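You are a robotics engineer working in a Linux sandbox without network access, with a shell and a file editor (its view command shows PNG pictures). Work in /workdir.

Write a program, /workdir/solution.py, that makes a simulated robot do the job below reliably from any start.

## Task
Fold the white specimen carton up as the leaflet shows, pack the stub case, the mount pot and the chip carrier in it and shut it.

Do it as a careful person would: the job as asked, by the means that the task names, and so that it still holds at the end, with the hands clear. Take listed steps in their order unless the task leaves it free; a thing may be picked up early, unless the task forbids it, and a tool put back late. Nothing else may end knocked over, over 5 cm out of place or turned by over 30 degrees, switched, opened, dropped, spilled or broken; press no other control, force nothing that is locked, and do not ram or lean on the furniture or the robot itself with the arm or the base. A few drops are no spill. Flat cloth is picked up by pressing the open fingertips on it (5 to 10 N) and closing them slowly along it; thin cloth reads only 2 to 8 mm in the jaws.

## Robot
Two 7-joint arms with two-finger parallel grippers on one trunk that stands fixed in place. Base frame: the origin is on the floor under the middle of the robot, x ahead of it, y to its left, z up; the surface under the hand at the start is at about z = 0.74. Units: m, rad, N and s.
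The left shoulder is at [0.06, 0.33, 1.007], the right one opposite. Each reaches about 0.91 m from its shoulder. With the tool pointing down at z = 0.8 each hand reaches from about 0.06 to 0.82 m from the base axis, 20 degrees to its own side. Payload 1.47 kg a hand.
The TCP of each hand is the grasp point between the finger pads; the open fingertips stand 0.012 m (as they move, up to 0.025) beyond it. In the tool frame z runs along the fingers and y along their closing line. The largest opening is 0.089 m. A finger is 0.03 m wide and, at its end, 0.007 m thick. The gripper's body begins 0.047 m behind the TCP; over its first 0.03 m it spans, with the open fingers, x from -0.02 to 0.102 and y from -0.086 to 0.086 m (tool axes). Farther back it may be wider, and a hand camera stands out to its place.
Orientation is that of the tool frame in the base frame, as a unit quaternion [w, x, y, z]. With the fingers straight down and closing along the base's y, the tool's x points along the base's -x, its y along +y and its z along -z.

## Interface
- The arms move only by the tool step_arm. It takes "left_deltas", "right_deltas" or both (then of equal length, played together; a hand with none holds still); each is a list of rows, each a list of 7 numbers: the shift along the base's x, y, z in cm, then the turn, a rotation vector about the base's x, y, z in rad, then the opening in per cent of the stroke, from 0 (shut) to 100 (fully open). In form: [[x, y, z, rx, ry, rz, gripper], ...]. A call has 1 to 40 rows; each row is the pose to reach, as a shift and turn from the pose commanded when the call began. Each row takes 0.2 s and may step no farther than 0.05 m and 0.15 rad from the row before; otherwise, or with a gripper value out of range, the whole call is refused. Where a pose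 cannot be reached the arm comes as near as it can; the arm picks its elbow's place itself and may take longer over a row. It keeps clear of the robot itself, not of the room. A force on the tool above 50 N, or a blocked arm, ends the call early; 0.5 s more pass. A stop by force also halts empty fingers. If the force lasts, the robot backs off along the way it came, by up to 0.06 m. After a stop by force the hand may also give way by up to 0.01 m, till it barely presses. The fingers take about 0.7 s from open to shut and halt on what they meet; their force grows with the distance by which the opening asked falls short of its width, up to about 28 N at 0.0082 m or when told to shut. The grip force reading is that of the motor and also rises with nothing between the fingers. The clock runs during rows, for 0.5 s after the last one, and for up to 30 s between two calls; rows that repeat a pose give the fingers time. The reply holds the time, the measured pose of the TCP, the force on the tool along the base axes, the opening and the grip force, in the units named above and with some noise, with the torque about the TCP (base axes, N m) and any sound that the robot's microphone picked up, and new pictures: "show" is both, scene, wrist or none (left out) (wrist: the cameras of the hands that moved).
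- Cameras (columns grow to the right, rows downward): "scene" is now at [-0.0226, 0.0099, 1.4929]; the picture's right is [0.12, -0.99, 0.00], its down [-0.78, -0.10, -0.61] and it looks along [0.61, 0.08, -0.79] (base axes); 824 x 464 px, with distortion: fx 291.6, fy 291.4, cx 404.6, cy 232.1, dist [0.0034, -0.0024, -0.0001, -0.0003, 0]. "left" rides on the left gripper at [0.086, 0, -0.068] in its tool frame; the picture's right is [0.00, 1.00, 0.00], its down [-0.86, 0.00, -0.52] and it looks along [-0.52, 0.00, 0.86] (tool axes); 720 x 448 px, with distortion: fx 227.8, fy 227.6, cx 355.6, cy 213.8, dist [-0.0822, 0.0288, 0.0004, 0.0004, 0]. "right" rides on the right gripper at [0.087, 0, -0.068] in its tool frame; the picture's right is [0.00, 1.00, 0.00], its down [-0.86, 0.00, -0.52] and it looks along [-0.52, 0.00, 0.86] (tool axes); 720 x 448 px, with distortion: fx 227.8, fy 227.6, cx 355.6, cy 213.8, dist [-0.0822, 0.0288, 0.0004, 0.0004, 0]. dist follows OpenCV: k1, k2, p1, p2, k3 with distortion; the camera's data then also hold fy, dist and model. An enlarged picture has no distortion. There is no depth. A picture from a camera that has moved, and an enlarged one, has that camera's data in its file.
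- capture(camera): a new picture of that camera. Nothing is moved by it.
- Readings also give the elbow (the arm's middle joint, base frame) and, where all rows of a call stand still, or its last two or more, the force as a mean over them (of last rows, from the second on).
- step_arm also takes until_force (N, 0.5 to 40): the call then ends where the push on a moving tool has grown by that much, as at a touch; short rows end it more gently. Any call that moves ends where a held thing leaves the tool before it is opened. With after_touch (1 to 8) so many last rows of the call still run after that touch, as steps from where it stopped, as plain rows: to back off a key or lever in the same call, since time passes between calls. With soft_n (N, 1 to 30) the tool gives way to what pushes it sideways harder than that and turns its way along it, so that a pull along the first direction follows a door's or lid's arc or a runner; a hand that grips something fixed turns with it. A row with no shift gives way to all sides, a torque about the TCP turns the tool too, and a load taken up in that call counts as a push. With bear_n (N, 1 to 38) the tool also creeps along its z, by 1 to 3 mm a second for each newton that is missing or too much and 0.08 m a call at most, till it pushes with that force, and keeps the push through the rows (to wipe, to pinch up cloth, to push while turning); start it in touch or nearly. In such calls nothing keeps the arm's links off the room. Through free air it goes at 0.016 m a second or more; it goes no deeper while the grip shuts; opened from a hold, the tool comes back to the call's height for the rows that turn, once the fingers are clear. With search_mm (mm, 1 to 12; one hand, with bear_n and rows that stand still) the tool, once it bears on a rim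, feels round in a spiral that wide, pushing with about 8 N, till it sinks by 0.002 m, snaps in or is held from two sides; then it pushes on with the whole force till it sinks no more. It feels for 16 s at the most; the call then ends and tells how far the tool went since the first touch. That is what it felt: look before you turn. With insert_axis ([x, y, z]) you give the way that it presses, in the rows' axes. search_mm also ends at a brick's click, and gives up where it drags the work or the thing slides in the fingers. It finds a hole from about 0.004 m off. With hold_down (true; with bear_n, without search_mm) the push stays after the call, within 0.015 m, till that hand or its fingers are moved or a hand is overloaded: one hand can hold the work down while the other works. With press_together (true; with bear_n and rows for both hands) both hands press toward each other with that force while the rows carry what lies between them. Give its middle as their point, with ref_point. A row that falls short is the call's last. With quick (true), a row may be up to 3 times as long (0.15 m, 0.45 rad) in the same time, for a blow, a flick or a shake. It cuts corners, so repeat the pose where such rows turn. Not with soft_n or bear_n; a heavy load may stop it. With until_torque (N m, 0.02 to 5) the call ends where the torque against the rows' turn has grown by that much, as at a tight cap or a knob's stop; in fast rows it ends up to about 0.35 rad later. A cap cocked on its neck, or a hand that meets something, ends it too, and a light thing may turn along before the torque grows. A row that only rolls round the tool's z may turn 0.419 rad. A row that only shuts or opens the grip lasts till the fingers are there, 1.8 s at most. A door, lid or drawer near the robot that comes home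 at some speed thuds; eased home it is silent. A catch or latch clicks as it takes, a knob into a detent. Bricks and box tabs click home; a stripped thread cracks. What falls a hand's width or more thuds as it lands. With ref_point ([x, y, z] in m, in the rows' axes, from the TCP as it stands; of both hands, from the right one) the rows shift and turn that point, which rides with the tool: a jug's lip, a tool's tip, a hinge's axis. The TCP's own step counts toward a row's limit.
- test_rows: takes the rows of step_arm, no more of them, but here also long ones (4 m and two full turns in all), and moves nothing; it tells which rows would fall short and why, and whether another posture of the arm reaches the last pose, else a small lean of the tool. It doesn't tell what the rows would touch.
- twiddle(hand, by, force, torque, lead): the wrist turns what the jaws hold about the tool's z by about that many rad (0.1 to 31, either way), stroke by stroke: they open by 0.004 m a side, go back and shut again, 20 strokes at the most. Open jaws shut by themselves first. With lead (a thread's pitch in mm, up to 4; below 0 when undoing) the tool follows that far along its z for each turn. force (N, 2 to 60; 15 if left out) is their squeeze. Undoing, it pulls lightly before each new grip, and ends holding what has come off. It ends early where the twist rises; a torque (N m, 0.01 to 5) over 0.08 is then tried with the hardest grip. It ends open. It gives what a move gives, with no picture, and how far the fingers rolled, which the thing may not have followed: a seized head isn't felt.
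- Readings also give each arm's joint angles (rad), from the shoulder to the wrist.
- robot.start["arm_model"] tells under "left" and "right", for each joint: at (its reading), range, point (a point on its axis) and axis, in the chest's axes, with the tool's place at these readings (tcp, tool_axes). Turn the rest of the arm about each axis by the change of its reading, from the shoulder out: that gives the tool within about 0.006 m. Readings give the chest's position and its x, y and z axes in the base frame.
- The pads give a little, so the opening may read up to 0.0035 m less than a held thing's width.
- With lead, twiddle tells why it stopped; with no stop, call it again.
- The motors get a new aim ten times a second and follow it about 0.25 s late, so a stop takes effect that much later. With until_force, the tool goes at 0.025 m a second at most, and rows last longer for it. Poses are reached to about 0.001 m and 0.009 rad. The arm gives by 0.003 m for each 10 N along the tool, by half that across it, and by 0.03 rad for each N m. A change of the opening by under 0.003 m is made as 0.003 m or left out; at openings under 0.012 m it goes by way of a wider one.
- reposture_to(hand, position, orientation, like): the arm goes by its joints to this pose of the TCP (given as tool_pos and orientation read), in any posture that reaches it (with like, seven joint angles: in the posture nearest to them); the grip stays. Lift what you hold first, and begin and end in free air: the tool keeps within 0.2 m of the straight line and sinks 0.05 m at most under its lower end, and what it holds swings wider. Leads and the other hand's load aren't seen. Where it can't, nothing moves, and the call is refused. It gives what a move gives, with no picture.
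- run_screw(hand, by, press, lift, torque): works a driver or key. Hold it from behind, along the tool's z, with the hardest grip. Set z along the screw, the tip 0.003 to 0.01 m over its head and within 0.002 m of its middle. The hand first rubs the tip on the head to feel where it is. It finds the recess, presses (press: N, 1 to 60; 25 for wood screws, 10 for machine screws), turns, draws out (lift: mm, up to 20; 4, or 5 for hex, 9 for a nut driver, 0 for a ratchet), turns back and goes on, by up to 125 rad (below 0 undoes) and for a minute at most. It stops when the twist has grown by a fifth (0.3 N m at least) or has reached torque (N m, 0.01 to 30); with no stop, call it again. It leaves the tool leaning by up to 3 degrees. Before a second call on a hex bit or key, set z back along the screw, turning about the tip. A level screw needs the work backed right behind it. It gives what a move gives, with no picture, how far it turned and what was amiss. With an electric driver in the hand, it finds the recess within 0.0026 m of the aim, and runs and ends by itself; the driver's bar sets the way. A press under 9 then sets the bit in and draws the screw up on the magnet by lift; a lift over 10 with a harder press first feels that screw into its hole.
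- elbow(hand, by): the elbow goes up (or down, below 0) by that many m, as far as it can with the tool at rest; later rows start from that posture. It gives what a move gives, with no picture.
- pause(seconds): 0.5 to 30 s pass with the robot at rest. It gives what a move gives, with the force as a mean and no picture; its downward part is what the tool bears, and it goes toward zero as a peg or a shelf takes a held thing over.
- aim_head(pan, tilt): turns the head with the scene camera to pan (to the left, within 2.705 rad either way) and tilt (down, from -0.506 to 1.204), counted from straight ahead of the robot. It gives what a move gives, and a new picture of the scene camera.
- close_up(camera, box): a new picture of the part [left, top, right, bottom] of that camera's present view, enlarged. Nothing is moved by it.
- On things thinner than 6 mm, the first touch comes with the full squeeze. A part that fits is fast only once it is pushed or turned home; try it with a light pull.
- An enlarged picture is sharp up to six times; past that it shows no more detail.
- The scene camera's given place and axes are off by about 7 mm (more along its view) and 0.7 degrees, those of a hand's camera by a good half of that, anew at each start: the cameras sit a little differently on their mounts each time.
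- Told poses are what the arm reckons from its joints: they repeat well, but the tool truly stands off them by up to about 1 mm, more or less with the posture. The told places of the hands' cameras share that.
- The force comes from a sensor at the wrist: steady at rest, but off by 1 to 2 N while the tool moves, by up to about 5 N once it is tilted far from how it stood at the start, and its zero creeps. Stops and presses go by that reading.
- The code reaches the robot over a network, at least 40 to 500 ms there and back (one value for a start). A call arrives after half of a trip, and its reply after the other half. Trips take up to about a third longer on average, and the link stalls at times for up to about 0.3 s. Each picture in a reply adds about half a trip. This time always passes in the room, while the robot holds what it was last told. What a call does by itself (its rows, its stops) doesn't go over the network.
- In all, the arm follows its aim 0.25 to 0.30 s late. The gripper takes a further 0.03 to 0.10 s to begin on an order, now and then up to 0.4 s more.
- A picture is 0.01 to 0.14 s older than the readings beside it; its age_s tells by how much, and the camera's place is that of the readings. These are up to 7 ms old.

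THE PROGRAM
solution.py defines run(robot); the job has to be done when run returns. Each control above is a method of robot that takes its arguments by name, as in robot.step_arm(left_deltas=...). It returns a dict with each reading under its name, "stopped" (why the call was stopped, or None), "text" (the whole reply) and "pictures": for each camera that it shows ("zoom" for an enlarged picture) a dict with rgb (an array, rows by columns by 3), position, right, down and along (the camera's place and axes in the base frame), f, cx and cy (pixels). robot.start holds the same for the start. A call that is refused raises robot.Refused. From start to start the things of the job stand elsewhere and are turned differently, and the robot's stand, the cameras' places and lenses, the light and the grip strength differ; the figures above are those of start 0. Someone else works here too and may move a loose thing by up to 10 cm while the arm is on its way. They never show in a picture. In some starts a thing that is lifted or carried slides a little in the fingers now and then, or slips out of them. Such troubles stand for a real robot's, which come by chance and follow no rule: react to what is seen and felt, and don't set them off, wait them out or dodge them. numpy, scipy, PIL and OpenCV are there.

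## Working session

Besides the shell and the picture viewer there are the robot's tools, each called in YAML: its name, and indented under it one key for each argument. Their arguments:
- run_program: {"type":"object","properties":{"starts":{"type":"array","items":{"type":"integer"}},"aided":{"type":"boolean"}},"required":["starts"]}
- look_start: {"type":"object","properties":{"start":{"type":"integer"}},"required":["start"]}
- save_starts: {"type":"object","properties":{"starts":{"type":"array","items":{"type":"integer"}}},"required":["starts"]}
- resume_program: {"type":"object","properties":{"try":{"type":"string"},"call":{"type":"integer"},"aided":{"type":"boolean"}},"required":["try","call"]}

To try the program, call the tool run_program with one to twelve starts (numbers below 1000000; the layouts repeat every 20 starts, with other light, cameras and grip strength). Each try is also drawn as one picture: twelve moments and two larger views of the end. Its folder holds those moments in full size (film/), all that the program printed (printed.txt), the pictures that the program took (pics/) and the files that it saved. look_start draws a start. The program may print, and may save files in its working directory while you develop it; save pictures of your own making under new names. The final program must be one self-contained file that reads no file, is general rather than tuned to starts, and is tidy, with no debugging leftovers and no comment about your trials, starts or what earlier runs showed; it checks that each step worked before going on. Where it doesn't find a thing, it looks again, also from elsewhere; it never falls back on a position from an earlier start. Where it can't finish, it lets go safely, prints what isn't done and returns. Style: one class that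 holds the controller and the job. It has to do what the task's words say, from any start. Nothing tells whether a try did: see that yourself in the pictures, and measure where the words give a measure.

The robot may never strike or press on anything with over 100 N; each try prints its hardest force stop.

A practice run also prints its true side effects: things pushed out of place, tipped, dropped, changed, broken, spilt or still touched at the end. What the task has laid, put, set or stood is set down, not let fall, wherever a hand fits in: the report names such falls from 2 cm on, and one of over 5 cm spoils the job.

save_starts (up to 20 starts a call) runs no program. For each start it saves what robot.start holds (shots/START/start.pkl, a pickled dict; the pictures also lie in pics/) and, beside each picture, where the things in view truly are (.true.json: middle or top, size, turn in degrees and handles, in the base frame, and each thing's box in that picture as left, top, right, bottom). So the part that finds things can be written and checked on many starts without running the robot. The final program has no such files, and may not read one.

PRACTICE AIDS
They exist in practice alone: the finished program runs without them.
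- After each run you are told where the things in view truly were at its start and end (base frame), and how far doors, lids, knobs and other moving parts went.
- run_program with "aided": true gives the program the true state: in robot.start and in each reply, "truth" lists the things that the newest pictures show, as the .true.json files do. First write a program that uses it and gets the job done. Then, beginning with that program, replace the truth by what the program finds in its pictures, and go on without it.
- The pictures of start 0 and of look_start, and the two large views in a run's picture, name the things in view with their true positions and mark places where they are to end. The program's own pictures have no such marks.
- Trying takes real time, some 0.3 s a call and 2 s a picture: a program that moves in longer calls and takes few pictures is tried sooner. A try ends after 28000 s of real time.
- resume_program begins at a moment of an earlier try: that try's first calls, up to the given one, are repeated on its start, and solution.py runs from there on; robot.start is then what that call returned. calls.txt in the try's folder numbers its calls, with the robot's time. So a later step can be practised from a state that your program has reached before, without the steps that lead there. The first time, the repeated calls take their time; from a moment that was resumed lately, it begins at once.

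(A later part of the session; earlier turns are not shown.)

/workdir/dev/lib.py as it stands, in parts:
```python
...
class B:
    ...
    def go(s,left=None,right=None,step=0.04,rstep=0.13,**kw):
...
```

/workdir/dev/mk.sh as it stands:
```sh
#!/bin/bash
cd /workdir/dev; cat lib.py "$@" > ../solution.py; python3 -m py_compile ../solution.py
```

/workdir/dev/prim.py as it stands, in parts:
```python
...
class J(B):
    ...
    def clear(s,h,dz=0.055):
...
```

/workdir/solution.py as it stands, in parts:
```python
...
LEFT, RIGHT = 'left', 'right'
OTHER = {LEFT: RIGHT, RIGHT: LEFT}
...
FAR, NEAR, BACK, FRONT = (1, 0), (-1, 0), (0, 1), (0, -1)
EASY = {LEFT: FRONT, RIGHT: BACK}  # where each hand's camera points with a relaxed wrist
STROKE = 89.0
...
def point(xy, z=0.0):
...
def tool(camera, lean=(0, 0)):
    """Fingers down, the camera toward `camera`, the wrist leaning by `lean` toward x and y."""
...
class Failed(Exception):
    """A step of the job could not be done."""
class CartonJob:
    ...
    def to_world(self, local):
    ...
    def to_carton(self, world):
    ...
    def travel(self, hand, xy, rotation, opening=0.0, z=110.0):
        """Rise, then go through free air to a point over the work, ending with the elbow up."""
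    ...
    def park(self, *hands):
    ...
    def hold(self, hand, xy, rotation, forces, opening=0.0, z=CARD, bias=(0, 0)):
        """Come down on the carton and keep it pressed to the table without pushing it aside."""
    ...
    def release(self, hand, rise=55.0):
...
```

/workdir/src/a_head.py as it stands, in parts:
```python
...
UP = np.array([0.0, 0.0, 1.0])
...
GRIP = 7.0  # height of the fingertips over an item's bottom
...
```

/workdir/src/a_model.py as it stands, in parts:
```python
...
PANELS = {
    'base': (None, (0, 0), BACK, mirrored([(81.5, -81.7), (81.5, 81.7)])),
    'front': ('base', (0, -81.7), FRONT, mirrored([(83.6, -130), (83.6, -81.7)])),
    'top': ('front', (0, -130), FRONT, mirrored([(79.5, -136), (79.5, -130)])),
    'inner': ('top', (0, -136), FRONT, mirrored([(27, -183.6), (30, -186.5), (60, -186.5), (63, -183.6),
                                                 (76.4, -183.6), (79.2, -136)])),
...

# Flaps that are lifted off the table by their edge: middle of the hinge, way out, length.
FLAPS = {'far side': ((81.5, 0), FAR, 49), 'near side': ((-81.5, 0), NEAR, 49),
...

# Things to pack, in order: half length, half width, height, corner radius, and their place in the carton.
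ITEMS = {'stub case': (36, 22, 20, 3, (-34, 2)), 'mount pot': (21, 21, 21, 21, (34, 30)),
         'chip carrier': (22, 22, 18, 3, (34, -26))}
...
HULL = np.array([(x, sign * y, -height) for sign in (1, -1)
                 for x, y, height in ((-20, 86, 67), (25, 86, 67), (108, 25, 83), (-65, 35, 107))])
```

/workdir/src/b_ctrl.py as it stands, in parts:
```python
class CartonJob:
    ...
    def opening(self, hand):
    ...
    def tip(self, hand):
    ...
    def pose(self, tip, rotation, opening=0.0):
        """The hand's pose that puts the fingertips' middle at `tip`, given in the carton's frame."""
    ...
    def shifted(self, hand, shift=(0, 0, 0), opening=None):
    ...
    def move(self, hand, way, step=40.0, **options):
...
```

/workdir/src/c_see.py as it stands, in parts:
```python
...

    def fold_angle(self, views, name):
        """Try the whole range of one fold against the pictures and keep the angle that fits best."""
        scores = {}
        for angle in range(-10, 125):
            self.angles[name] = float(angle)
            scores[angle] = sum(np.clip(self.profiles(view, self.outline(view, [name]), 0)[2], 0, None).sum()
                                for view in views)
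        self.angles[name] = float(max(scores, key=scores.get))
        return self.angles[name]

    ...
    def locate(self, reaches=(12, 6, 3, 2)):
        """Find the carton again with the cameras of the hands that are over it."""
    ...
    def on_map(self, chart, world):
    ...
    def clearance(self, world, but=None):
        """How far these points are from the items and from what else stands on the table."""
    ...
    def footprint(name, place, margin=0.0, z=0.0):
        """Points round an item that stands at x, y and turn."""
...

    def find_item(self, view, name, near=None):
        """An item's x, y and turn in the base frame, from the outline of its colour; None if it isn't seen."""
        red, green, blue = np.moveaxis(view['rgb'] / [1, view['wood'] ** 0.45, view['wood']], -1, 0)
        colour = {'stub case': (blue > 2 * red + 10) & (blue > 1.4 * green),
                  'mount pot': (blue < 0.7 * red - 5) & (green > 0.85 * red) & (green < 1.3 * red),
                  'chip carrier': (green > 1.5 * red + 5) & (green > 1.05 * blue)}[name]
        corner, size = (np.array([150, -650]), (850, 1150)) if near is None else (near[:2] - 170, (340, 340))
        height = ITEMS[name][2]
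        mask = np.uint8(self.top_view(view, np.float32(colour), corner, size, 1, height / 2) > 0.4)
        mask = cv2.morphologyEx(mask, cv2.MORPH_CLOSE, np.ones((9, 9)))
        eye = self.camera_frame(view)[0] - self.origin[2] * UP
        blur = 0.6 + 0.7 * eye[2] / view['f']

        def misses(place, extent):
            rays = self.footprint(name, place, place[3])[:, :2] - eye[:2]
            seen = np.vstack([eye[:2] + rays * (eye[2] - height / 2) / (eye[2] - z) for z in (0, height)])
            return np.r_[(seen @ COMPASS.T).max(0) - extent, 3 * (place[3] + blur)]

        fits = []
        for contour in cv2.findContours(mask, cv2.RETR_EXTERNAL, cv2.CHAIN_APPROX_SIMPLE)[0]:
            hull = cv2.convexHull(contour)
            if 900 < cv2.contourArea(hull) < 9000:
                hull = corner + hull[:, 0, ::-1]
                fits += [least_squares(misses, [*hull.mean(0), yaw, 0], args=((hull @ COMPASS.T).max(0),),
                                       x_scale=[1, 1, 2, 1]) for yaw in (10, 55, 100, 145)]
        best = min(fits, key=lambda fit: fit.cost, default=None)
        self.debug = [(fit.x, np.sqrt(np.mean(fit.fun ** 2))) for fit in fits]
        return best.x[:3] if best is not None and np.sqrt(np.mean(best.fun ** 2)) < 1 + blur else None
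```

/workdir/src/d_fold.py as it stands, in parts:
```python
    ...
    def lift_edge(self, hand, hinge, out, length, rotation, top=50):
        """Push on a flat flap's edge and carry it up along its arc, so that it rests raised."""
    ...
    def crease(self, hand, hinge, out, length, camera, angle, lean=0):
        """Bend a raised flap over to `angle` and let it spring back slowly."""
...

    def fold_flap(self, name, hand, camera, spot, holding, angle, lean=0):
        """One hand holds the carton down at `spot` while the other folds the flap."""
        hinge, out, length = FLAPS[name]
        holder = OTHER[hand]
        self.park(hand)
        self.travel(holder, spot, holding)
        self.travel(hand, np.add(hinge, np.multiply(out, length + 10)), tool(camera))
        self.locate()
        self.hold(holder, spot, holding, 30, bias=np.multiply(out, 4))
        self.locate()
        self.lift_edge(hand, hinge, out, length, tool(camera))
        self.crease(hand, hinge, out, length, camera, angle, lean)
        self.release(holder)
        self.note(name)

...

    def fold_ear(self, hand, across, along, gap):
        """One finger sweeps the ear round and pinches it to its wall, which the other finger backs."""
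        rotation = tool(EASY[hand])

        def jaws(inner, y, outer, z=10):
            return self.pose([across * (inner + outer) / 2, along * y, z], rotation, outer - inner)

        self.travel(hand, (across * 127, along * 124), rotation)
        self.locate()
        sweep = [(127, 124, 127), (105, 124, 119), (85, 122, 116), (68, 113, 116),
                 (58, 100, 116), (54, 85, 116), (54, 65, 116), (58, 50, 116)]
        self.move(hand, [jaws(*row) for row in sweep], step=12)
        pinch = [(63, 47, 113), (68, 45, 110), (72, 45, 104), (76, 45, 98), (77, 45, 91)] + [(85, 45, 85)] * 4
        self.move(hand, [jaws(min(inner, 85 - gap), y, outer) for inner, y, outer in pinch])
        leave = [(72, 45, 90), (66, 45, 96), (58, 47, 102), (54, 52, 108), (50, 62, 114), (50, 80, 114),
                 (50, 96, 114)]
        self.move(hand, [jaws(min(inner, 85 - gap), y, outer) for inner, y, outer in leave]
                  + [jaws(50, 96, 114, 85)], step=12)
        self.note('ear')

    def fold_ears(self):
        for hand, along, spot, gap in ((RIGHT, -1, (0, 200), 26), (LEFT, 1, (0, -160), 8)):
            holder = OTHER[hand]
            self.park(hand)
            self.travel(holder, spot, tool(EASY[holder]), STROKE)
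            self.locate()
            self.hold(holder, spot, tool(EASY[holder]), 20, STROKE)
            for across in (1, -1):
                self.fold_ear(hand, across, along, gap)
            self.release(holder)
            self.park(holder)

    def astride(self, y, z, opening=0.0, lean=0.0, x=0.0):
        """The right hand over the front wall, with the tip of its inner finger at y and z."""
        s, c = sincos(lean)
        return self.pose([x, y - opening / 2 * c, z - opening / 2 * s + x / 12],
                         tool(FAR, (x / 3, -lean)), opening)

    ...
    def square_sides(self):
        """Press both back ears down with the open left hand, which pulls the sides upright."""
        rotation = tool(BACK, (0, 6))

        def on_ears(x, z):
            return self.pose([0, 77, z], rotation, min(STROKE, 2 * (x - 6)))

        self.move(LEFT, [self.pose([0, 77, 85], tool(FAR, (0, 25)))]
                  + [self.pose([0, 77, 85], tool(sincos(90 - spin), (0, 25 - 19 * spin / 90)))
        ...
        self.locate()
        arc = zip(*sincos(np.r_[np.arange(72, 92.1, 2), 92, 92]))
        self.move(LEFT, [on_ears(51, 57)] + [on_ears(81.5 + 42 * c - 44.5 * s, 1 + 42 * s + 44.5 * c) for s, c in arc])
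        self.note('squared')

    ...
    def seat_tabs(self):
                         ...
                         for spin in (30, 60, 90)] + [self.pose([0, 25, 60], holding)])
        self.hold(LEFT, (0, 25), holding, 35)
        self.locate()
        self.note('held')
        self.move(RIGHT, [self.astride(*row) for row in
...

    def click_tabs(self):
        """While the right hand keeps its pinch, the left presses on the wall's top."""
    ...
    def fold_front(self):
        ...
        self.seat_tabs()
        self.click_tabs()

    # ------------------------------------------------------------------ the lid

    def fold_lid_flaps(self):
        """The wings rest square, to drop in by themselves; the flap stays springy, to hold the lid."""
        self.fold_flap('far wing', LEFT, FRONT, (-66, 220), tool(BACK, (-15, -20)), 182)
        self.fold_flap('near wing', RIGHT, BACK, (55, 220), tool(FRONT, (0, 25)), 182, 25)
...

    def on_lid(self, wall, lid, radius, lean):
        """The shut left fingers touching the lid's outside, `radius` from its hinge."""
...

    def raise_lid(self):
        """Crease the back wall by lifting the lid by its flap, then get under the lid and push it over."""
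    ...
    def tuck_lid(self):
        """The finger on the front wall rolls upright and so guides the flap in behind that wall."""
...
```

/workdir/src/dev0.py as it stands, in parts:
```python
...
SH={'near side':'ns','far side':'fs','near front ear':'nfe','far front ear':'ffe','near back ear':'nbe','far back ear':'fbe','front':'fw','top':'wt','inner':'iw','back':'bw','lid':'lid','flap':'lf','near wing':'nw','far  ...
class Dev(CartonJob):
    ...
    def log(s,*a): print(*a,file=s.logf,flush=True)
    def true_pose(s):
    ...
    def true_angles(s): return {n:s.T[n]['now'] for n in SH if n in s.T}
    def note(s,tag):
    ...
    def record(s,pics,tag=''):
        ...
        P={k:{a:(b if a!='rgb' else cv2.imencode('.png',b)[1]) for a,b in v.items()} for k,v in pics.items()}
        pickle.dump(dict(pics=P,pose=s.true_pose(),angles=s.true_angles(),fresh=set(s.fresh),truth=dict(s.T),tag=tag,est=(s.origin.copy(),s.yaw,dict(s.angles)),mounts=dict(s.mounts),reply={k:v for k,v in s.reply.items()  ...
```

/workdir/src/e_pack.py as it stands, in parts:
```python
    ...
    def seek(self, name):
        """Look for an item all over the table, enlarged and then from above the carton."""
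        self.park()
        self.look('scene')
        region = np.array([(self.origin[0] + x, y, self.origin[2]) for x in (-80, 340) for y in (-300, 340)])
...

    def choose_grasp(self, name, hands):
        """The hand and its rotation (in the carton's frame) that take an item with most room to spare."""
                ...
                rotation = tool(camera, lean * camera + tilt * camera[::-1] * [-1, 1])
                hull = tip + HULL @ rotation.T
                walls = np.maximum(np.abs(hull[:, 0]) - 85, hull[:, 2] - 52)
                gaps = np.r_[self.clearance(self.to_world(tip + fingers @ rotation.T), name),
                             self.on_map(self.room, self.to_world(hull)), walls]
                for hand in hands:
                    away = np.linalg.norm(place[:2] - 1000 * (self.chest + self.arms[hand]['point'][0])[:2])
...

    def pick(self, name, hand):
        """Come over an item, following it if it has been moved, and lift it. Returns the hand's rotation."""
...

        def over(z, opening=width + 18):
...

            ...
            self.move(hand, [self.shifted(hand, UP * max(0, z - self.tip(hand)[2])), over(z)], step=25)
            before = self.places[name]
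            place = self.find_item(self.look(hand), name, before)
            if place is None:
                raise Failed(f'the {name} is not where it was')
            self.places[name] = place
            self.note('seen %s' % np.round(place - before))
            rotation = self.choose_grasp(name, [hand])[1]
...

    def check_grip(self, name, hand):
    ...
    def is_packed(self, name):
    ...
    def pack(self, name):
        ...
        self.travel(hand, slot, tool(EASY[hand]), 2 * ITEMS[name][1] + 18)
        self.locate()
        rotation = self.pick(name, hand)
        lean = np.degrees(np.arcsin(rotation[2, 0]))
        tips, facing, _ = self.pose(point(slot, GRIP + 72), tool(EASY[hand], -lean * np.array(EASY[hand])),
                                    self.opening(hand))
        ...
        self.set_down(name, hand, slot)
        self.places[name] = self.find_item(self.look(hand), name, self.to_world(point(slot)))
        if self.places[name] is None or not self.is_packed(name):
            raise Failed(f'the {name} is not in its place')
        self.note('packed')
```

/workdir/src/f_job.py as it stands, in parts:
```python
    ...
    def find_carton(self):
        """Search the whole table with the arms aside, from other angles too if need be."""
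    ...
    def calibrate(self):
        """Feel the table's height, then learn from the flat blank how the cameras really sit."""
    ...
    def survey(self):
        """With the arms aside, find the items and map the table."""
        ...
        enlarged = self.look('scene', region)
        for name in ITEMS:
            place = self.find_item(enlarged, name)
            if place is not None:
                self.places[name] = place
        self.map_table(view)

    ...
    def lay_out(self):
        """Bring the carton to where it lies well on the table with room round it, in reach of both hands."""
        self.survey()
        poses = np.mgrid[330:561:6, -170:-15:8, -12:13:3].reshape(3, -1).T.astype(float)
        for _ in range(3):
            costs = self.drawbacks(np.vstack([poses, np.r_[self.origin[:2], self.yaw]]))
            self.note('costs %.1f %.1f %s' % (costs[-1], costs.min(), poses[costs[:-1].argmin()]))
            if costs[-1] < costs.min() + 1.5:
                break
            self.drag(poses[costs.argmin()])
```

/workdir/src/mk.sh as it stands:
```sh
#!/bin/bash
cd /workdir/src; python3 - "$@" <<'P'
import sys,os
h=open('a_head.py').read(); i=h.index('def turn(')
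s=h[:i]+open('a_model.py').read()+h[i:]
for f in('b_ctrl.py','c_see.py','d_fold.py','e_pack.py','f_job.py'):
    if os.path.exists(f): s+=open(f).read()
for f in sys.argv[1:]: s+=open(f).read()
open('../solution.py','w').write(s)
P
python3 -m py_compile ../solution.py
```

View /workdir/runs/002_start0/pics/001_zoom.png

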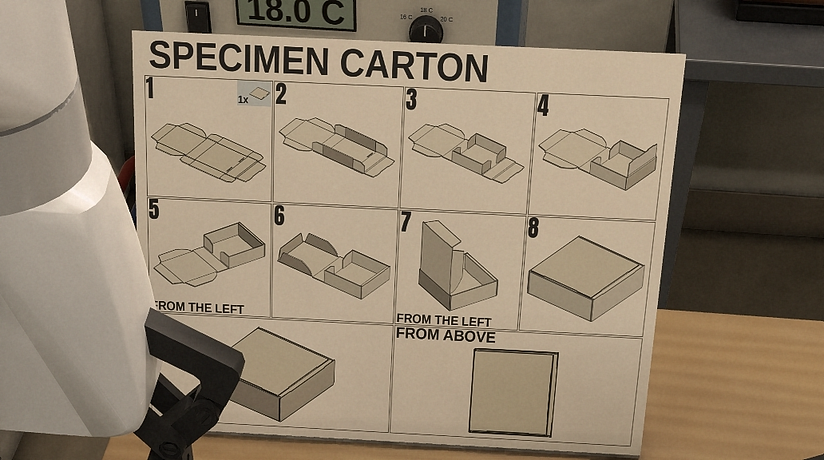

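```bash
cd /workdir/src; cp d_fold.py ../dev/d_fold_050.py; python3 - <<'P'
s=open('a_model.py').read()
a=s.index("# Flaps that are lifted"); b=s.index("# Things to pack")
s=s[:a]+'''# How a flap is folded: its length, the hand that folds it, that hand's camera side and its lean at the end, the
# angle it is bent to and the one it then rests at, and the other hand's spot, camera side and lean as it holds.
# The wings rest square, to drop in by themselves; the lid's flap stays springy, to keep the lid shut.
FLAPS = {'far side': (49, RIGHT, BACK, 0, 148, 70, (-49.5, 0), FRONT, (-12, 25)),
         'near side': (49, LEFT, FRONT, 20, 148, 70, (49.5, 0), BACK, (0, -25)),
         'far wing': (40, LEFT, FRONT, 0, 182, 90, (-66, 220), BACK, (-15, -20)),
         'near wing': (40, RIGHT, BACK, 25, 182, 90, (55, 220), FRONT, (0, 25)),
         'flap': (39, LEFT, FAR, 25, 148, 69, (0, 142), FAR, (0, -8))}

'''+s[b:]
open('a_model.py','w').write(s)

s=open('d_fold.py').read()
a=s.index("    def fold_flap("); b=s.index("    def fold_ear(")
s=s[:a]+'''    def confirm(self, name, rest, slack):
        """See that a fold has taken: that it rests no more than `slack` below the angle `rest`."""
        self.loose.add(name)
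        if self.fold_angle([self.look(hand) for hand in (LEFT, RIGHT)], name, rest) < rest - slack:
            raise Failed(f'the {name} rests at {self.angles[name]:.0f} degrees')

    def fold_flap(self, name):
        """One hand holds the carton down while the other folds the flap."""
        length, hand, camera, lean, angle, rest, spot, *holding = FLAPS[name]
        (_, hinge, out, _), holder, holding = PANELS[name], OTHER[hand], tool(*holding)
        self.park(hand)
        self.travel(holder, spot, holding)
        self.travel(hand, np.add(hinge, np.multiply(out, length + 10)), tool(camera))
        self.locate()
        self.hold(holder, spot, holding, 30, bias=np.multiply(out, 4))
        self.locate()
        if self.angles[name] < 12:
            self.lift_edge(hand, hinge, out, length, tool(camera))
        self.crease(hand, hinge, out, length, camera, angle, lean)
        self.release(holder)
        self.confirm(name, rest, 14)
        self.note(name)

    # ------------------------------------------------------------------ the tray

'''+s[b:]
a=s.index("    def fold_ears("); b=s.index("    def astride(")
s=s[:a]+'''    def fold_ears(self, end):
        hand, along, spot, gap, rest = (RIGHT, -1, (0, 200), 26, 85) if end == 'front' else (LEFT, 1, (0, -160), 8, 94)
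        holder = OTHER[hand]
        self.park(hand)
        self.travel(holder, spot, tool(EASY[holder]), STROKE)
        self.locate()
        self.hold(holder, spot, tool(EASY[holder]), 20, STROKE)
        for side, across in (('far', 1), ('near', -1)):
            if self.angles[f'{side} {end} ear'] < rest - 20:
                self.fold_ear(hand, across, along, gap)
                self.confirm(f'{side} {end} ear', rest, 20)
        self.release(holder)
        self.park(holder)

'''+s[b:]
s=s.replace('''        self.locate()
        arc = zip(''','''        arc = zip(''').replace('''        self.hold(LEFT, (0, 25), holding, 35)
        self.locate()
''','''        self.hold(LEFT, (0, 25), holding, 35)
''')
s=s.replace('''        self.click_tabs()

''','''        self.click_tabs()
        locked = {'front': 89.5, 'top': 88, 'inner': 92, 'far side': 89.3, 'near side': 89.3,
                  'far front ear': 90, 'near front ear': 90}
        self.angles.update(locked)
        self.loose -= set(locked)

''')
a=s.index("    def fold_lid_flaps("); b=s.index("    def on_lid(")
s=s[:a]+s[b:]
s+='''
    def shut_lid(self):
        self.raise_lid()
        self.tuck_lid()
        self.park()
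        self.angles.update(back=88.5, lid=92, flap=87)
        self.loose |= {'back', 'lid'}
        self.travel(RIGHT, (0, -60), tool(FRONT), z=170)
        self.travel(LEFT, (0, 120), tool(BACK), z=200)
        self.locate()
        self.note('shut')
'''
open('d_fold.py','w').write(s)

s=open('c_see.py').read()
s=s.replace("def fold_angle(self, views, name):","def fold_angle(self, views, name, rest):")
open('c_see.py','w').write(s)

s=open('e_pack.py').read()
a=s.index("        self.park()\n        self.look('scene')"); b=s.index("    def choose_grasp")
s=s[:a]+'''        self.survey()
        for hand, y in ((LEFT, 180), (RIGHT, -80)):
            if name not in self.places:
                self.travel(hand, (40, y), tool(NEAR, (-10, 0)), z=200)
                self.spot(self.look(hand), name)
                self.park(hand)
        if name not in self.places:
            raise Failed(f'the {name} is not seen')

'''+s[b:]
s=s.replace('''            before = self.places[name]
            place = self.find_item(self.look(hand), name, before)
            if place is None:
                raise Failed(f'the {name} is not where it was')
            self.places[name] = place
''','''            before = self.places.pop(name)
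            if not self.spot(self.look(hand), name, before):
                raise Failed(f'the {name} is not where it was')
            place = self.places[name]
''')
s=s.replace('''        self.places[name] = self.find_item(self.look(hand), name, self.to_world(point(slot)))
        if self.places[name] is None or not self.is_packed(name):
''','''        if not self.spot(self.look(hand), name, self.to_world(point(slot))) or not self.is_packed(name):
''').replace('''        rotation = self.pick(name, hand)
''','''        rotation = self.pick(name, hand)
        del self.places[name]
''')
open('e_pack.py','w').write(s)

s=open('c_see.py').read()
s=s.replace('''    def find_item(self, view, name, near=None):
        """An item's x, y and turn in the base frame, from the outline of its colour; None if it isn't seen."""''','''    def spot(self, view, name, near=None):
        """Note an item's x, y and turn in the base frame, from the outline of its colour. Tells if it is seen."""''')
s=s.replace('''        return best.x[:3] if best is not None and np.sqrt(np.mean(best.fun ** 2)) < 1 + blur else None
''','''        if best is None or np.sqrt(np.mean(best.fun ** 2)) > 1 + blur:
            return False
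        self.places[name] = best.x[:3]
        return True
''')
open('c_see.py','w').write(s)
s=open('f_job.py').read()
s=s.replace('''        for name in ITEMS:
            place = self.find_item(enlarged, name)
            if place is not None:
                self.places[name] = place
''','''        for name in ITEMS:
            self.spot(enlarged, name)
''')
s+='''
    def get_ready(self):
        self.find_carton()
        self.calibrate()
        self.lay_out()

    # ------------------------------------------------------------------ the job

    def let_go(self):
        """Ease off, leave what is held and take the hands out of the way."""
        for hand in list(self.pressing):
            self.release(hand)
        self.park()

    def attempt(self, title, step, *arguments):
        """Do a step. After a mishap, let go, find the carton anew and try again."""
        for count in range(3):
            try:
                if count and self.room is not None:
                    self.find_carton()
                    self.lay_out()
                step(*arguments)
                return True
            except (Failed, self.robot.Refused) as trouble:
                print(f'{title}: {trouble}')
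                self.note('FAILED %s' % trouble)
                self.let_go()
        return False

    def run(self):
        steps = [('find the blank and lay it out', self.get_ready),
                 *((f'fold the {name}', self.fold_flap, name) for name in ('far side', 'near side')),
                 *((f'fold the {end} ears', self.fold_ears, end) for end in ('front', 'back')),
                 ('roll the front wall over and lock its tabs', self.fold_front),
                 *((f"fold the lid's {name}", self.fold_flap, name) for name in ('far wing', 'near wing', 'flap')),
                 *((f'pack the {name}', self.pack, name) for name in ITEMS),
                 ('shut the lid', self.shut_lid)]
        while steps and self.attempt(*steps[0]):
            del steps[0]
        self.let_go()
        print('Not done: ' + '; '.join(step[0] for step in steps) if steps else 'The carton is packed and shut.')


def run(robot):
    CartonJob(robot).run()
'''
open('f_job.py','w').write(s)
P
cat > y0.py <<'P'
class Y(Dev):
    """vision-driven; the truth is only logged"""
    def look(s,camera,at=None):
        v=CartonJob.look(s,camera,at); s.shots.append((camera if at is None else 'zoom',s.raw)); return v
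    def call(s,control,**a):
        r=Dev.call(s,control,**a)
        if control in('capture','close_up'): s.raw=list(r['pictures'].values())[0]
        return r
    def flush(s,tag):
        P={}
        for c,p in s.shots:
            while c in P: c+="'"
            P[c]=p
        s.record(P,tag); s.shots=[]
    def fit(s,views,*a,**k):
        est=(s.origin.copy(),s.yaw,dict(s.angles),set(s.loose)); q=CartonJob.fit(s,views,*a,**k); p=s.true_pose(); s.before=est; s.flush('fit')
        if p is not None:
            e=np.r_[s.to_carton([p[0],p[1],740])[:2],p[2]-s.yaw]; A=s.true_angles()
            bad=' '.join('%s%+.0f'%(SH[n],s.angles[n]-A[n]) for n in A if n in s.fresh and abs(s.angles[n]-A[n])>6)
            s.log('  fit r%d q%.2f %s %s'%(s.nrec,q,np.round(e,1).tolist(),bad))
        else: s.log('  fit r%d q%.2f'%(s.nrec,q))
        return q
    def spot(s,view,name,near=None):
        ok=CartonJob.spot(s,view,name,near); T=s.T.get(name)
        if s.shots: s.flush('spot')
        if ok and T: m=180 if name[0]=='s' else 90; f=s.places[name]; s.log('  spot r%d'%s.nrec,name[:4],np.round(np.r_[f[:2]-1000*np.array(T['centre'][:2]),0 if name[0]=='m' else (f[2]-T['yaw']+m/2)%m-m/2],1).tolist(),'tilt',T.get('tilt'))
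        else: s.log('  spot r%d'%s.nrec,name[:4],ok,[round(d[1],1) for d in s.debug[::4]])
        return ok
    def fold_angle(s,views,name,rest):
        s.before=(s.origin.copy(),s.yaw,dict(s.angles),set(s.loose)); a=CartonJob.fold_angle(s,views,name,rest); s.flush('angle '+name); t=s.true_angles().get(name)
        s.log('  angle r%d %s %.0f true %s%s'%(s.nrec,name,a,t,'' if name in s.fresh else ' stale'))
        if TRUST and t is not None and abs(a-t)>8: s.angles[name]=a=float(rest if t>rest-14 or name not in s.fresh else t)
        return a
    def attempt(s,title,*a):
        s.log('#',title,'c%d'%s.ncall); pickle.dump({k:getattr(s,k) for k in STATE},open('state%03d.pkl'%s.ncall,'wb'))
        return CartonJob.attempt(s,title,*a)
    def let_go(s):
        s.fails=getattr(s,'fails',0)+1
        if s.fails>=MAXFAIL: raise SystemError('stop')
        CartonJob.let_go(s)
STATE=('aim','origin','yaw','angles','loose','mounts','places','support','room','clicks')
TRUST=True; MAXFAIL=3
def guarded(s,f):
    try: f()
    except SystemError: pass
    except Exception:
        import traceback; s.note('EXC'); s.log(traceback.format_exc()[-500:])
    s.note('end'); s.log('real %.0f'%(time.time()-s.t0))
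def run(robot):
    s=Y(robot); guarded(s,s.run)
P
sed -i 's/est=(s.origin.copy(),s.yaw,dict(s.angles)),/est=(s.origin.copy(),s.yaw,dict(s.angles)),before=getattr(s,"before",None),places=dict(s.places),/' dev0.py
python3 - <<'P'
s=open('/workdir/src/dev0.py').read()
if 'class X' in s: s=s[:s.index('class X')]
open('/workdir/src/dev0.py','w').write(s)
P
./mk.sh dev0.py y0.py; python3 -m pyflakes ../solution.py 2>/dev/null | head; sed -n '/def pick/,$p' e_pack.py
```

```text
    def pick(self, name, hand):
        """Come over an item, following it if it has been moved, and lift it. Returns the hand's rotation."""
        width = 2 * ITEMS[name][1]

        def over(z, opening=width + 18):
            return self.pose(point(self.to_carton(point(self.places[name])), z), rotation, opening)

        rotation = self.choose_grasp(name, [hand])[1]
        for z in (110, 55, 55, 55):
            self.move(hand, [self.shifted(hand, UP * max(0, z - self.tip(hand)[2])), over(z)], step=25)
            before = self.places.pop(name)
            if not self.spot(self.look(hand), name, before):
                raise Failed(f'the {name} is not where it was')
            place = self.places[name]
            self.note('seen %s' % np.round(place - before))
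            rotation = self.choose_grasp(name, [hand])[1]
            if np.linalg.norm(place[:2] - before[:2]) > 15:
                self.move(hand, [self.shifted(hand, UP * (110 - z)), over(110)], step=25)
            elif z < 100:
                break
        self.move(hand, [over(55), over(30)], step=10)
        if self.move(hand, [over(GRIP)], until_force=8):
            raise Failed(f'the fingers do not get round the {name}')
        self.move(hand, [over(GRIP, width)] + [(*over(GRIP, width)[:2], width - 9)] * 3)
        self.note('gripped')
        self.check_grip(name, hand)
        self.move(hand, [self.shifted(hand, UP * 72)], step=12)
        return rotation

    def check_grip(self, name, hand):
        if abs(self.opening(hand) - 2 * ITEMS[name][1] + 1) > 5:
            raise Failed(f'the {name} is not in the fingers')

    def set_down(self, name, hand, xy):
        """Lower the item in the hand till it stands, and leave it. Returns the fingertips' height there."""
        self.move(hand, [self.shifted(hand, point(xy, self.tip(hand)[2]) - self.tip(hand))], step=15)
        self.move(hand, [self.shifted(hand, UP * (GRIP - 4 - self.tip(hand)[2]))], until_force=5)
        height = self.tip(hand)[2]
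        self.note('down')
        self.move(hand, [self.shifted(hand, opening=2 * ITEMS[name][1] + 8)] * 3)
        self.move(hand, [self.shifted(hand, UP * rise) for rise in (25, 100 - height)], step=12)
        return height

    def is_packed(self, name):
        rim = self.to_carton(self.footprint(name, self.places[name]))
        return np.abs(rim[:, 0]).max() < 71 and -66 < rim[:, 1].min() and rim[:, 1].max() < 71

    def pack(self, name):
        slot = ITEMS[name][4]
        if name not in self.places:
            self.seek(name)
        if self.is_packed(name):
            return
        hand = self.choose_grasp(name, (LEFT, RIGHT))[0]
        self.park(OTHER[hand])
        self.travel(hand, slot, tool(EASY[hand]), 2 * ITEMS[name][1] + 18)
        self.locate()
        rotation = self.pick(name, hand)
        del self.places[name]
        lean = np.degrees(np.arcsin(rotation[2, 0]))
        tips, facing, _ = self.pose(point(slot, GRIP + 72), tool(EASY[hand], -lean * np.array(EASY[hand])),
                                    self.opening(hand))
        self.move(hand, [(tips, facing, self.aim[hand][2])], step=20)
        self.note('carried')
        self.check_grip(name, hand)
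        self.locate()
        self.set_down(name, hand, slot)
        if not self.spot(self.look(hand), name, self.to_world(point(slot))) or not self.is_packed(name):
            raise Failed(f'the {name} is not in its place')
        self.note('packed')
```

```bash
cd /workdir/src; python3 - <<'P'
s=open('e_pack.py').read()
a=s.index("    def check_grip(")
s=s[:a]+'''    def grips(self, name, hand):
        return abs(self.opening(hand) - 2 * ITEMS[name][1] + 1) < 5

    def set_down(self, name, hand):
        """Lower the item in the hand till it stands, and leave it there."""
        self.move(hand, [self.shifted(hand, UP * (GRIP - 4 - self.tip(hand)[2]))], until_force=5)
        self.note('down')
        self.move(hand, [self.shifted(hand, opening=2 * ITEMS[name][1] + 8)] * 3)
        self.move(hand, [self.shifted(hand, UP * rise) for rise in (25, 100 - self.tip(hand)[2])], step=12)

    def is_packed(self, name):
        """Whether an item stands in its place, clear of where the lid's wings and flap will go."""
        rim = self.to_carton(self.footprint(name, self.places[name]))[:, :2]
        return np.abs(rim - [0, 2]).max() < 69 and np.linalg.norm(rim.mean(0) - ITEMS[name][4]) < 12

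    def pack(self, name):
        slot = ITEMS[name][4]
        if name not in self.places:
            self.seek(name)
        if self.is_packed(name):
            return
        hand = self.choose_grasp(name, (LEFT, RIGHT))[0]
        self.park(OTHER[hand])
        self.travel(hand, slot, tool(EASY[hand]), 2 * ITEMS[name][1] + 18)
        self.locate()
        lean = np.degrees(np.arcsin(self.pick(name, hand)[2, 0]))
        rotation, lifted = tool(EASY[hand], -lean * np.array(EASY[hand])), self.aim[hand]

        def carry(z):
            self.move(hand, [(*self.pose(point(slot, z), rotation, self.opening(hand))[:2], lifted[2])], step=20)
            if not self.grips(name, hand):
                raise Failed(f'the {name} has slipped out')

        del self.places[name]
        try:
            carry(GRIP + 72)
            self.note('carried')
            self.locate()
            carry(GRIP + 35)
        except Failed:
            if self.grips(name, hand):
                self.move(hand, [lifted], step=20)
                self.set_down(name, hand)
            raise
        self.set_down(name, hand)
        if not (self.spot(self.look(hand), name, self.to_world(point(slot))) and self.is_packed(name)):
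            raise Failed(f'the {name} is not in its place')
        self.note('packed')
'''
s=s.replace('''        self.check_grip(name, hand)
        self.move(hand, [self.shifted(hand, UP * 72)]''','''        if not self.grips(name, hand):
            self.move(hand, [over(GRIP)] * 3)
            raise Failed(f'the {name} is not in the fingers')
        self.move(hand, [self.shifted(hand, UP * 72)]''')
s=s.replace('''                hull = tip + HULL @ rotation.T
                walls = np.maximum(np.abs(hull[:, 0]) - 85, hull[:, 2] - 52)
                gaps = np.r_[self.clearance(self.to_world(tip + fingers @ rotation.T), name),
                             self.on_map(self.room, self.to_world(hull)), walls]
''','''                low, high = tip + fingers @ rotation.T, tip + HULL @ rotation.T
                gaps = np.r_[self.clearance(self.to_world(low), name), np.abs(np.abs(low[:, :2]).max(1) - 79) - 4,
                             self.on_map(self.room, self.to_world(high)),
                             np.maximum(np.abs(high[:, 0]) - 85, high[:, 2] - 52)]
''')
open('e_pack.py','w').write(s)
s=open('f_job.py').read()
s=s.replace('''                if count and self.room is not None:
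''','''                if count and self.room is not None:
                    self.places.clear()
''')
open('f_job.py','w').write(s)
s=open('d_fold.py').read()
a=s.index("        self.travel(RIGHT, (0, -60), tool(FRONT), z=170)")
s=s[:a]+'''        self.look('scene')
        view = self.look('scene', self.to_world(list(product((-130, 130), (-130, 230), (0, 190)))))
        self.fold_angle([view], 'lid', 92)
        self.note('shut')
'''
open('d_fold.py','w').write(s)
P
./mk.sh dev0.py y0.py
```

```text
(no output)
```

run_program:
  starts: [0,8,12,13]
  aided: true

```text
start 0: the program ran to its end; ended at 153 s after 81 calls; force stops 0; side effects: none; picture: runs/051_start0/film.png
truly, at the start (base frame, m): white specimen carton middle [0.503, -0.01, 0.741], turned 0.0 degrees; stub case middle [0.767, 0.145, 0.75], turned -102.0 degrees; white specimen carton inside top [0.503, -0.008, 0.743], turned 0.0 degrees; mount pot middle [0.737, -0.027, 0.75], turned -111.0 degrees; chip carrier middle [0.727, -0.148, 0.749], turned 54.0 degrees; white specimen carton inner wall middle [0.503, -0.17, 0.741], turned to 0.0 degrees (shut 90.0, open 0.0); white specimen carton wall top middle [0.503, -0.143, 0.741], turned to 0.0 degrees (shut 90.0, open 0.0); white specimen carton front wall middle [0.503, -0.116, 0.741], turned to -0.0 degrees (shut 90.0, open 0.0); white specimen carton left front ear middle [0.398, -0.117, 0.741], turned to -0.0 degrees (shut 90.0, open 0.0); white specimen carton right front ear middle [0.609, -0.117, 0.741], turned to -0.0 degrees (shut 90.0, open 0.0); white specimen carton left side middle [0.397, -0.01, 0.741], turned to -0.0 degrees (shut 90.0, open 0.0); white specimen carton right side middle [0.609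, -0.01, 0.741], turned to -0.0 degrees (shut 90.0, open 0.0); white specimen carton left lid wing middle [0.407, 0.199, 0.741], turned to 0.0 degrees (shut 90.0, open 0.0); white specimen carton lid middle [0.503, 0.196, 0.741], turned to 0.0 degrees (shut 90.0, open 0.0); white specimen carton left back ear middle [0.398, 0.095, 0.741], turned to 0.0 degrees (shut 90.0, open 0.0); white specimen carton lid flap middle [0.503, 0.292, 0.741], turned to -0.0 degrees (shut 90.0, open 0.0)
truly, at the end (base frame, m): white specimen carton middle [0.452, -0.092, 0.742], turned -1.0 degrees; stub case middle [0.767, 0.145, 0.75], turned -102.0 degrees; white specimen carton inside top [0.452, -0.091, 0.743], turned -1.0 degrees; mount pot middle [0.737, -0.027, 0.75], turned -111.0 degrees; chip carrier middle [0.727, -0.148, 0.749], turned 54.0 degrees; white specimen carton right side middle [0.557, -0.093, 0.742], turned to 0.0 degrees (shut 90.0, open 0.0); white specimen carton left side middle [0.346, -0.092, 0.742], turned to 0.0 degrees (shut 90.0, open 0.0); white specimen carton left back ear middle [0.347, 0.014, 0.742], turned to 0.0 degrees (shut 90.0, open 0.0); white specimen carton back wall middle [0.452, 0.013, 0.742], turned to -0.0 degrees (shut 90.0, open 0.0); white specimen carton right back ear middle [0.558, 0.012, 0.742], turned to 0.0 degrees (shut 90.0, open 0.0); white specimen carton right front ear middle [0.556, -0.201, 0.742], turned to 0.0 degrees (shut 90.0, open 0.0); white specimen carton front wall middle [0.451, -0.198, 0.742], turned to 0.0 degrees (shut 90.0, open 0.0); white specimen carton left front ear middle [0.345, -0.199, 0.742], turned to 0.0 degrees (shut 90.0, open 0.0); white specimen carton wall top middle [0.45, -0.226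, 0.742], turned to -0.0 degrees (shut 90.0, open 0.0); white specimen carton inner wall middle [0.45, -0.253, 0.742], turned to 0.0 degrees (shut 90.0, open 0.0); white specimen carton left lid wing middle [0.358, 0.118, 0.742], turned to 0.1 degrees (shut 90.0, open 0.0)
truly, parts that move: white specimen carton inner wall turns from 90 (shut) to 0 (open) degrees: 0 at the start, 0 to 0.1 on the way, 0 at the end; white specimen carton wall top turns from 90 (shut) to 0 (open) degrees: 0 at the start, -0.1 to 0 on the way, -0 at the end; white specimen carton front wall turns from 90 (shut) to 0 (open) degrees: -0 at the start, -0 to -0 on the way, 0 at the end; white specimen carton left front ear turns from 90 (shut) to 0 (open) degrees: -0 at the start, -0 to -0 on the way, 0 at the end; white specimen carton right front ear turns from 90 (shut) to 0 (open) degrees: -0 at the start, -0 to -0 on the way, 0 at the end; white specimen carton left side turns from 90 (shut) to 0 (open) degrees: -0 at the start, -0 to -0 on the way, 0 at the end; white specimen carton right side turns from 90 (shut) to 0 (open) degrees: -0 at the start, -0 to -0 on the way, 0 at the end; white specimen carton left lid wing turns from 90 (shut) to 0 (open) degrees: 0 at the start, 0 to 0.1 on the way, 0.1 at the end
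fold the far side: the carton is not where it was
fold the far side: the carton is not where it was
fold the far side: the carton is not where it was

start 8: the program ran to its end; ended at 267 s after 132 calls; force stops 0; side effects: none; picture: runs/051_start8/film.png
truly, at the start (base frame, m): white specimen carton middle [0.347, -0.154, 0.741], turned -17.0 degrees; stub case middle [0.548, 0.106, 0.75], turned -149.0 degrees; white specimen carton inside top [0.347, -0.153, 0.743], turned -17.0 degrees; mount pot middle [0.547, 0.003, 0.75], turned 154.0 degrees; chip carrier middle [0.539, -0.159, 0.749], turned 90.0 degrees; white specimen carton lid flap middle [0.437, 0.134, 0.741], turned to -0.0 degrees (shut 90.0, open 0.0); white specimen carton lid middle [0.409, 0.043, 0.741], turned to 0.0 degrees (shut 90.0, open 0.0); white specimen carton right side middle [0.447, -0.186, 0.741], turned to -0.0 degrees (shut 90.0, open 0.0); white specimen carton right front ear middle [0.415, -0.288, 0.741], turned to -0.0 degrees (shut 90.0, open 0.0); white specimen carton left lid wing middle [0.318, 0.074, 0.741], turned to 0.0 degrees (shut 90.0, open 0.0); white specimen carton right lid wing middle [0.501, 0.017, 0.741], turned to 0.0 degrees (shut 90.0, open 0.0); white specimen carton front wall middle [0.315, -0.255, 0.741], turned to -0.0 degrees (shut 90.0, open 0.0); white specimen carton right back ear middle [0.479, -0.086, 0.741], turned to 0.0 degrees (shut 90.0, open 0.0); white specimen carton wall top middle [0.307, -0.281, 0.741], turned to 0.0 degrees (shut 90.0, open 0.0); white specimen carton back wall middle [0.378, -0.053, 0.741], turned to 0.0 degrees (shut 90.0, open 0.0); white specimen carton inner wall middle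 [0.299, -0.307, 0.741], turned to 0.0 degrees (shut 90.0, open 0.0)
truly, at the end (base frame, m): white specimen carton middle [0.369, -0.078, 0.742], turned 0.0 degrees; stub case middle [0.551, 0.112, 0.75], turned -149.0 degrees; white specimen carton inside top [0.369, -0.076, 0.743], turned 0.0 degrees; mount pot middle [0.547, 0.003, 0.75], turned 154.0 degrees; chip carrier middle [0.539, -0.159, 0.749], turned 90.0 degrees; white specimen carton left side middle [0.263, -0.077, 0.742], turned to 0.0 degrees (shut 90.0, open 0.0); white specimen carton right side middle [0.475, -0.078, 0.742], turned to 0.0 degrees (shut 90.0, open 0.0); white specimen carton left back ear middle [0.264, 0.028, 0.742], turned to 0.0 degrees (shut 90.0, open 0.0); white specimen carton back wall middle [0.37, 0.028, 0.742], turned to -0.0 degrees (shut 90.0, open 0.0); white specimen carton right back ear middle [0.475, 0.027, 0.742], turned to 0.0 degrees (shut 90.0, open 0.0); white specimen carton right front ear middle [0.474, -0.186, 0.742], turned to 0.0 degrees (shut 90.0, open 0.0); white specimen carton left front ear middle [0.263, -0.184, 0.742], turned to 0.0 degrees (shut 90.0, open 0.0); white specimen carton front wall middle [0.368, -0.183, 0.742], turned to 0.0 degrees (shut 90.0, open 0.0); white specimen carton wall top middle [0.368, -0.211, 0.742], turned to -0.1 degrees (shut 90.0, open 0.0); white specimen carton inner wall middle [0.368, -0.238, 0.742], turned to 0.0 degrees (shut 90.0, open 0.0); carton leaflet middle [0.711, -0.042, 0.873], turned -88.0 degrees
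truly, parts that move: white specimen carton lid flap turns from 90 (shut) to 0 (open) degrees: -0 at the start, -0 to 0.1 on the way, 0.1 at the end; white specimen carton lid turns from 90 (shut) to 0 (open) degrees: 0 at the start, 0 to 0 on the way, -0 at the end; white specimen carton right side turns from 90 (shut) to 0 (open) degrees: -0 at the start, -0 to -0 on the way, 0 at the end; white specimen carton right front ear turns from 90 (shut) to 0 (open) degrees: -0 at the start, -0 to -0 on the way, 0 at the end; white specimen carton left lid wing turns from 90 (shut) to 0 (open) degrees: 0 at the start, 0 to 0.1 on the way, 0.1 at the end; white specimen carton right lid wing turns from 90 (shut) to 0 (open) degrees: 0 at the start, 0 to 0.1 on the way, 0.1 at the end; white specimen carton front wall turns from 90 (shut) to 0 (open) degrees: -0 at the start, -0 to -0 on the way, 0 at the end; white specimen carton right back ear turns from 90 (shut) to 0 (open) degrees: 0 at the start, 0 to 0 on the way, 0 at the end
fold the far side: the carton is not where it was
fold the far side: the carton is not where it was
fold the far side: the far side rests at -1 degrees

start 12: the program ran to its end; ended at 677 s after 366 calls; force stops 0; side effects: none; picture: runs/051_start12/film.png
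truly, at the start (base frame, m): white specimen carton middle [0.556, -0.089, 0.741], turned 9.0 degrees; stub case middle [0.758, 0.096, 0.75], turned -9.0 degrees; white specimen carton inside top [0.555, -0.087, 0.743], turned 9.0 degrees; mount pot middle [0.733, -0.07, 0.75], turned -20.0 degrees; chip carrier middle [0.752, 0.028, 0.749], turned 171.0 degrees; white specimen carton left lid wing middle [0.428, 0.102, 0.741], turned to 0.0 degrees (shut 90.0, open 0.0); white specimen carton lid flap middle [0.507, 0.209, 0.741], turned to 0.0 degrees (shut 90.0, open 0.0); white specimen carton lid middle [0.522, 0.114, 0.741], turned to 0.0 degrees (shut 90.0, open 0.0); white specimen carton left back ear middle [0.435, -0.002, 0.741], turned to 0.0 degrees (shut 90.0, open 0.0); white specimen carton right lid wing middle [0.616, 0.133, 0.741], turned to 0.0 degrees (shut 90.0, open 0.0); white specimen carton left front ear middle [0.469, -0.212, 0.741], turned to -0.0 degrees (shut 90.0, open 0.0); white specimen carton back wall middle [0.539, 0.015, 0.741], turned to 0.0 degrees (shut 90.0, open 0.0); white specimen carton left side middle [0.451, -0.106, 0.741], turned to -0.0 degrees (shut 90.0, open 0.0); white specimen carton front wall middle [0.573, -0.194, 0.741], turned to -0.0 degrees (shut 90.0, open 0.0); white specimen carton wall top middle [0.577, -0.221, 0.741], turned to 0.0 degrees (shut 90.0, open 0.0); white specimen carton inner wall middle [0.581, -0.247, 0.741], turned to 0.0 degrees (shut 90.0, open 0.0)
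truly, at the end (base frame, m): white specimen carton middle [0.53, -0.098, 0.741], turned 3.0 degrees; stub case middle [0.496, -0.098, 0.753], turned 93.0 degrees; white specimen carton inside top [0.529, -0.096, 0.743], turned 3.0 degrees; mount pot middle [0.691, -0.026, 0.751], turned -19.0 degrees; chip carrier middle [0.752, 0.028, 0.749], turned 171.0 degrees; white specimen carton right side middle [0.611, -0.094, 0.766], turned to 89.1 degrees (shut 90.0, open 0.0); white specimen carton right back ear middle [0.58, -0.019, 0.766], turned to 93.6 degrees (shut 90.0, open 0.0); white specimen carton right front ear middle [0.586, -0.174, 0.766], turned to 89.6 degrees (shut 90.0, open 0.0); carton leaflet middle [0.937, 0.018, 0.873], turned -88.0 degrees; white specimen carton wall top middle [0.534, -0.177, 0.79], turned to 87.9 degrees (shut 90.0, open 0.0); white specimen carton inner wall middle [0.534, -0.173, 0.766], turned to 91.3 degrees (shut 90.0, open 0.0); white specimen carton front wall middle [0.534, -0.18, 0.766], turned to 89.4 degrees (shut 90.0, open 0.0); white specimen carton back wall middle [0.524, 0.007, 0.742], turned to 0.0 degrees (shut 90.0, open 0.0); white specimen carton right lid wing middle [0.595, 0.115, 0.76], turned to 90.3 degrees (shut 90.0, open 0.0); white specimen carton left back ear middle [0.471, -0.025, 0.766], turned to 93.7 degrees (shut 90.0, open 0.0); white specimen carton left front ear middle [0.481, -0.179, 0.766], turned to 89.6 degrees (shut 90.0, open 0.0)
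truly, parts that move: white specimen carton left lid wing turns from 90 (shut) to 0 (open) degrees: 0 at the start, 0 to 169.2 on the way, 89 at the end; white specimen carton lid flap turns from 90 (shut) to 0 (open) degrees: 0 at the start, 0 to 137.2 on the way, 70.9 at the end; white specimen carton lid turns from 90 (shut) to 0 (open) degrees: 0 at the start, -0.1 to 0.7 on the way, -0 at the end; white specimen carton left back ear turns from 90 (shut) to 0 (open) degrees: 0 at the start, -3.3 to 172 on the way, 93.7 at the end; white specimen carton right lid wing turns from 90 (shut) to 0 (open) degrees: 0 at the start, 0 to 170.9 on the way, 90.3 at the end; white specimen carton left front ear turns from 90 (shut) to 0 (open) degrees: -0 at the start, -3.4 to 156.4 on the way, 89.6 at the end; white specimen carton back wall turns from 90 (shut) to 0 (open) degrees: 0 at the start, -1.2 to 0.3 on the way, 0 at the end; white specimen carton left side turns from 90 (shut) to 0 (open) degrees: -0 at the start, -0 to 136.4 on the way, 89.1 at the end
fold the near side: the near side rests at 1 degrees
fold the near side: the near side rests at 1 degrees
pack the mount pot: the mount pot is not where it was

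start 13: the program ran to its end; ended at 879 s after 411 calls; force stops 0; side effects: none; picture: runs/051_start13/film.png
truly, at the start (base frame, m): white specimen carton middle [0.603, -0.215, 0.741], turned 25.0 degrees; stub case middle [0.748, -0.017, 0.75], turned -81.0 degrees; white specimen carton inside top [0.602, -0.213, 0.743], turned 25.0 degrees; mount pot middle [0.61, 0.181, 0.75], turned 155.0 degrees; chip carrier middle [0.67, 0.084, 0.749], turned 23.0 degrees; white specimen carton lid flap middle [0.476, 0.059, 0.741], turned to -0.0 degrees (shut 90.0, open 0.0); white specimen carton left side middle [0.507, -0.259, 0.741], turned to -0.0 degrees (shut 90.0, open 0.0); white specimen carton left back ear middle [0.463, -0.164, 0.741], turned to 0.0 degrees (shut 90.0, open 0.0); white specimen carton left front ear middle [0.553, -0.357, 0.741], turned to -0.0 degrees (shut 90.0, open 0.0); white specimen carton lid middle [0.516, -0.028, 0.741], turned to 0.0 degrees (shut 90.0, open 0.0); white specimen carton right lid wing middle [0.601, 0.015, 0.741], turned to 0.0 degrees (shut 90.0, open 0.0); white specimen carton left lid wing middle [0.428, -0.065, 0.741], turned to 0.0 degrees (shut 90.0, open 0.0); white specimen carton back wall middle [0.559, -0.119, 0.741], turned to 0.0 degrees (shut 90.0, open 0.0); white specimen carton front wall middle [0.648, -0.311, 0.741], turned to -0.0 degrees (shut 90.0, open 0.0); white specimen carton wall top middle [0.659, -0.335, 0.741], turned to 0.0 degrees (shut 90.0, open 0.0); white specimen carton inner wall middle [0.671, -0.36, 0.741], turned to 0.0 degrees (shut 90.0, open 0.0)
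truly, at the end (base frame, m): white specimen carton middle [0.477, -0.118, 0.741], turned 5.0 degrees; stub case middle [0.444, -0.119, 0.753], turned -85.0 degrees; white specimen carton inside top [0.477, -0.116, 0.743], turned 5.0 degrees; mount pot middle [0.509, -0.088, 0.753], turned 155.0 degrees; chip carrier middle [0.513, -0.143, 0.752], turned 5.0 degrees; white specimen carton left front ear middle [0.431, -0.2, 0.766], turned to 89.6 degrees (shut 90.0, open 0.0); white specimen carton wall top middle [0.483, -0.196, 0.789], turned to 92.4 degrees (shut 90.0, open 0.0); white specimen carton front wall middle [0.484, -0.2, 0.766], turned to 89.4 degrees (shut 90.0, open 0.0); white specimen carton inner wall middle [0.483, -0.193, 0.766], turned to 86.7 degrees (shut 90.0, open 0.0); white specimen carton lid flap middle [0.483, -0.188, 0.766], turned to 85.6 degrees (shut 90.0, open 0.0); white specimen carton left side middle [0.396, -0.125, 0.766], turned to 89.5 degrees (shut 90.0, open 0.0); white specimen carton left lid wing middle [0.401, -0.12, 0.769], turned to 92.0 degrees (shut 90.0, open 0.0); white specimen carton right front ear middle [0.536, -0.192, 0.766], turned to 89.6 degrees (shut 90.0, open 0.0); white specimen carton lid middle [0.477, -0.111, 0.787], turned to 94.1 degrees (shut 90.0, open 0.0); new target middle [0.64, -0.47, 0.759], turned -90.0 degrees; white specimen carton left back ear middle [0.416, -0.044, 0.766], turned to 89.4 degrees (shut 90.0, open 0.0)
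truly, parts that move: white specimen carton lid flap turns from 90 (shut) to 0 (open) degrees: -0 at the start, -0 to 136.5 on the way, 85.6 at the end; white specimen carton left side turns from 90 (shut) to 0 (open) degrees: -0 at the start, -0 to 137.8 on the way, 89.5 at the end; white specimen carton left back ear turns from 90 (shut) to 0 (open) degrees: 0 at the start, -5.7 to 172 on the way, 89.4 at the end; white specimen carton left front ear turns from 90 (shut) to 0 (open) degrees: -0 at the start, -5.8 to 155.7 on the way, 89.6 at the end; white specimen carton lid turns from 90 (shut) to 0 (open) degrees: 0 at the start, -0.1 to 94.1 on the way, 94.1 at the end; white specimen carton right lid wing turns from 90 (shut) to 0 (open) degrees: 0 at the start, 0 to 170.8 on the way, 91.1 at the end; white specimen carton left lid wing turns from 90 (shut) to 0 (open) degrees: 0 at the start, 0 to 172 on the way, 92 at the end; white specimen carton back wall turns from 90 (shut) to 0 (open) degrees: 0 at the start, -1.6 to 90.9 on the way, 87.5 at the end
fold the near side: the near side rests at 1 degrees
fold the near side: the carton is not where it was
```

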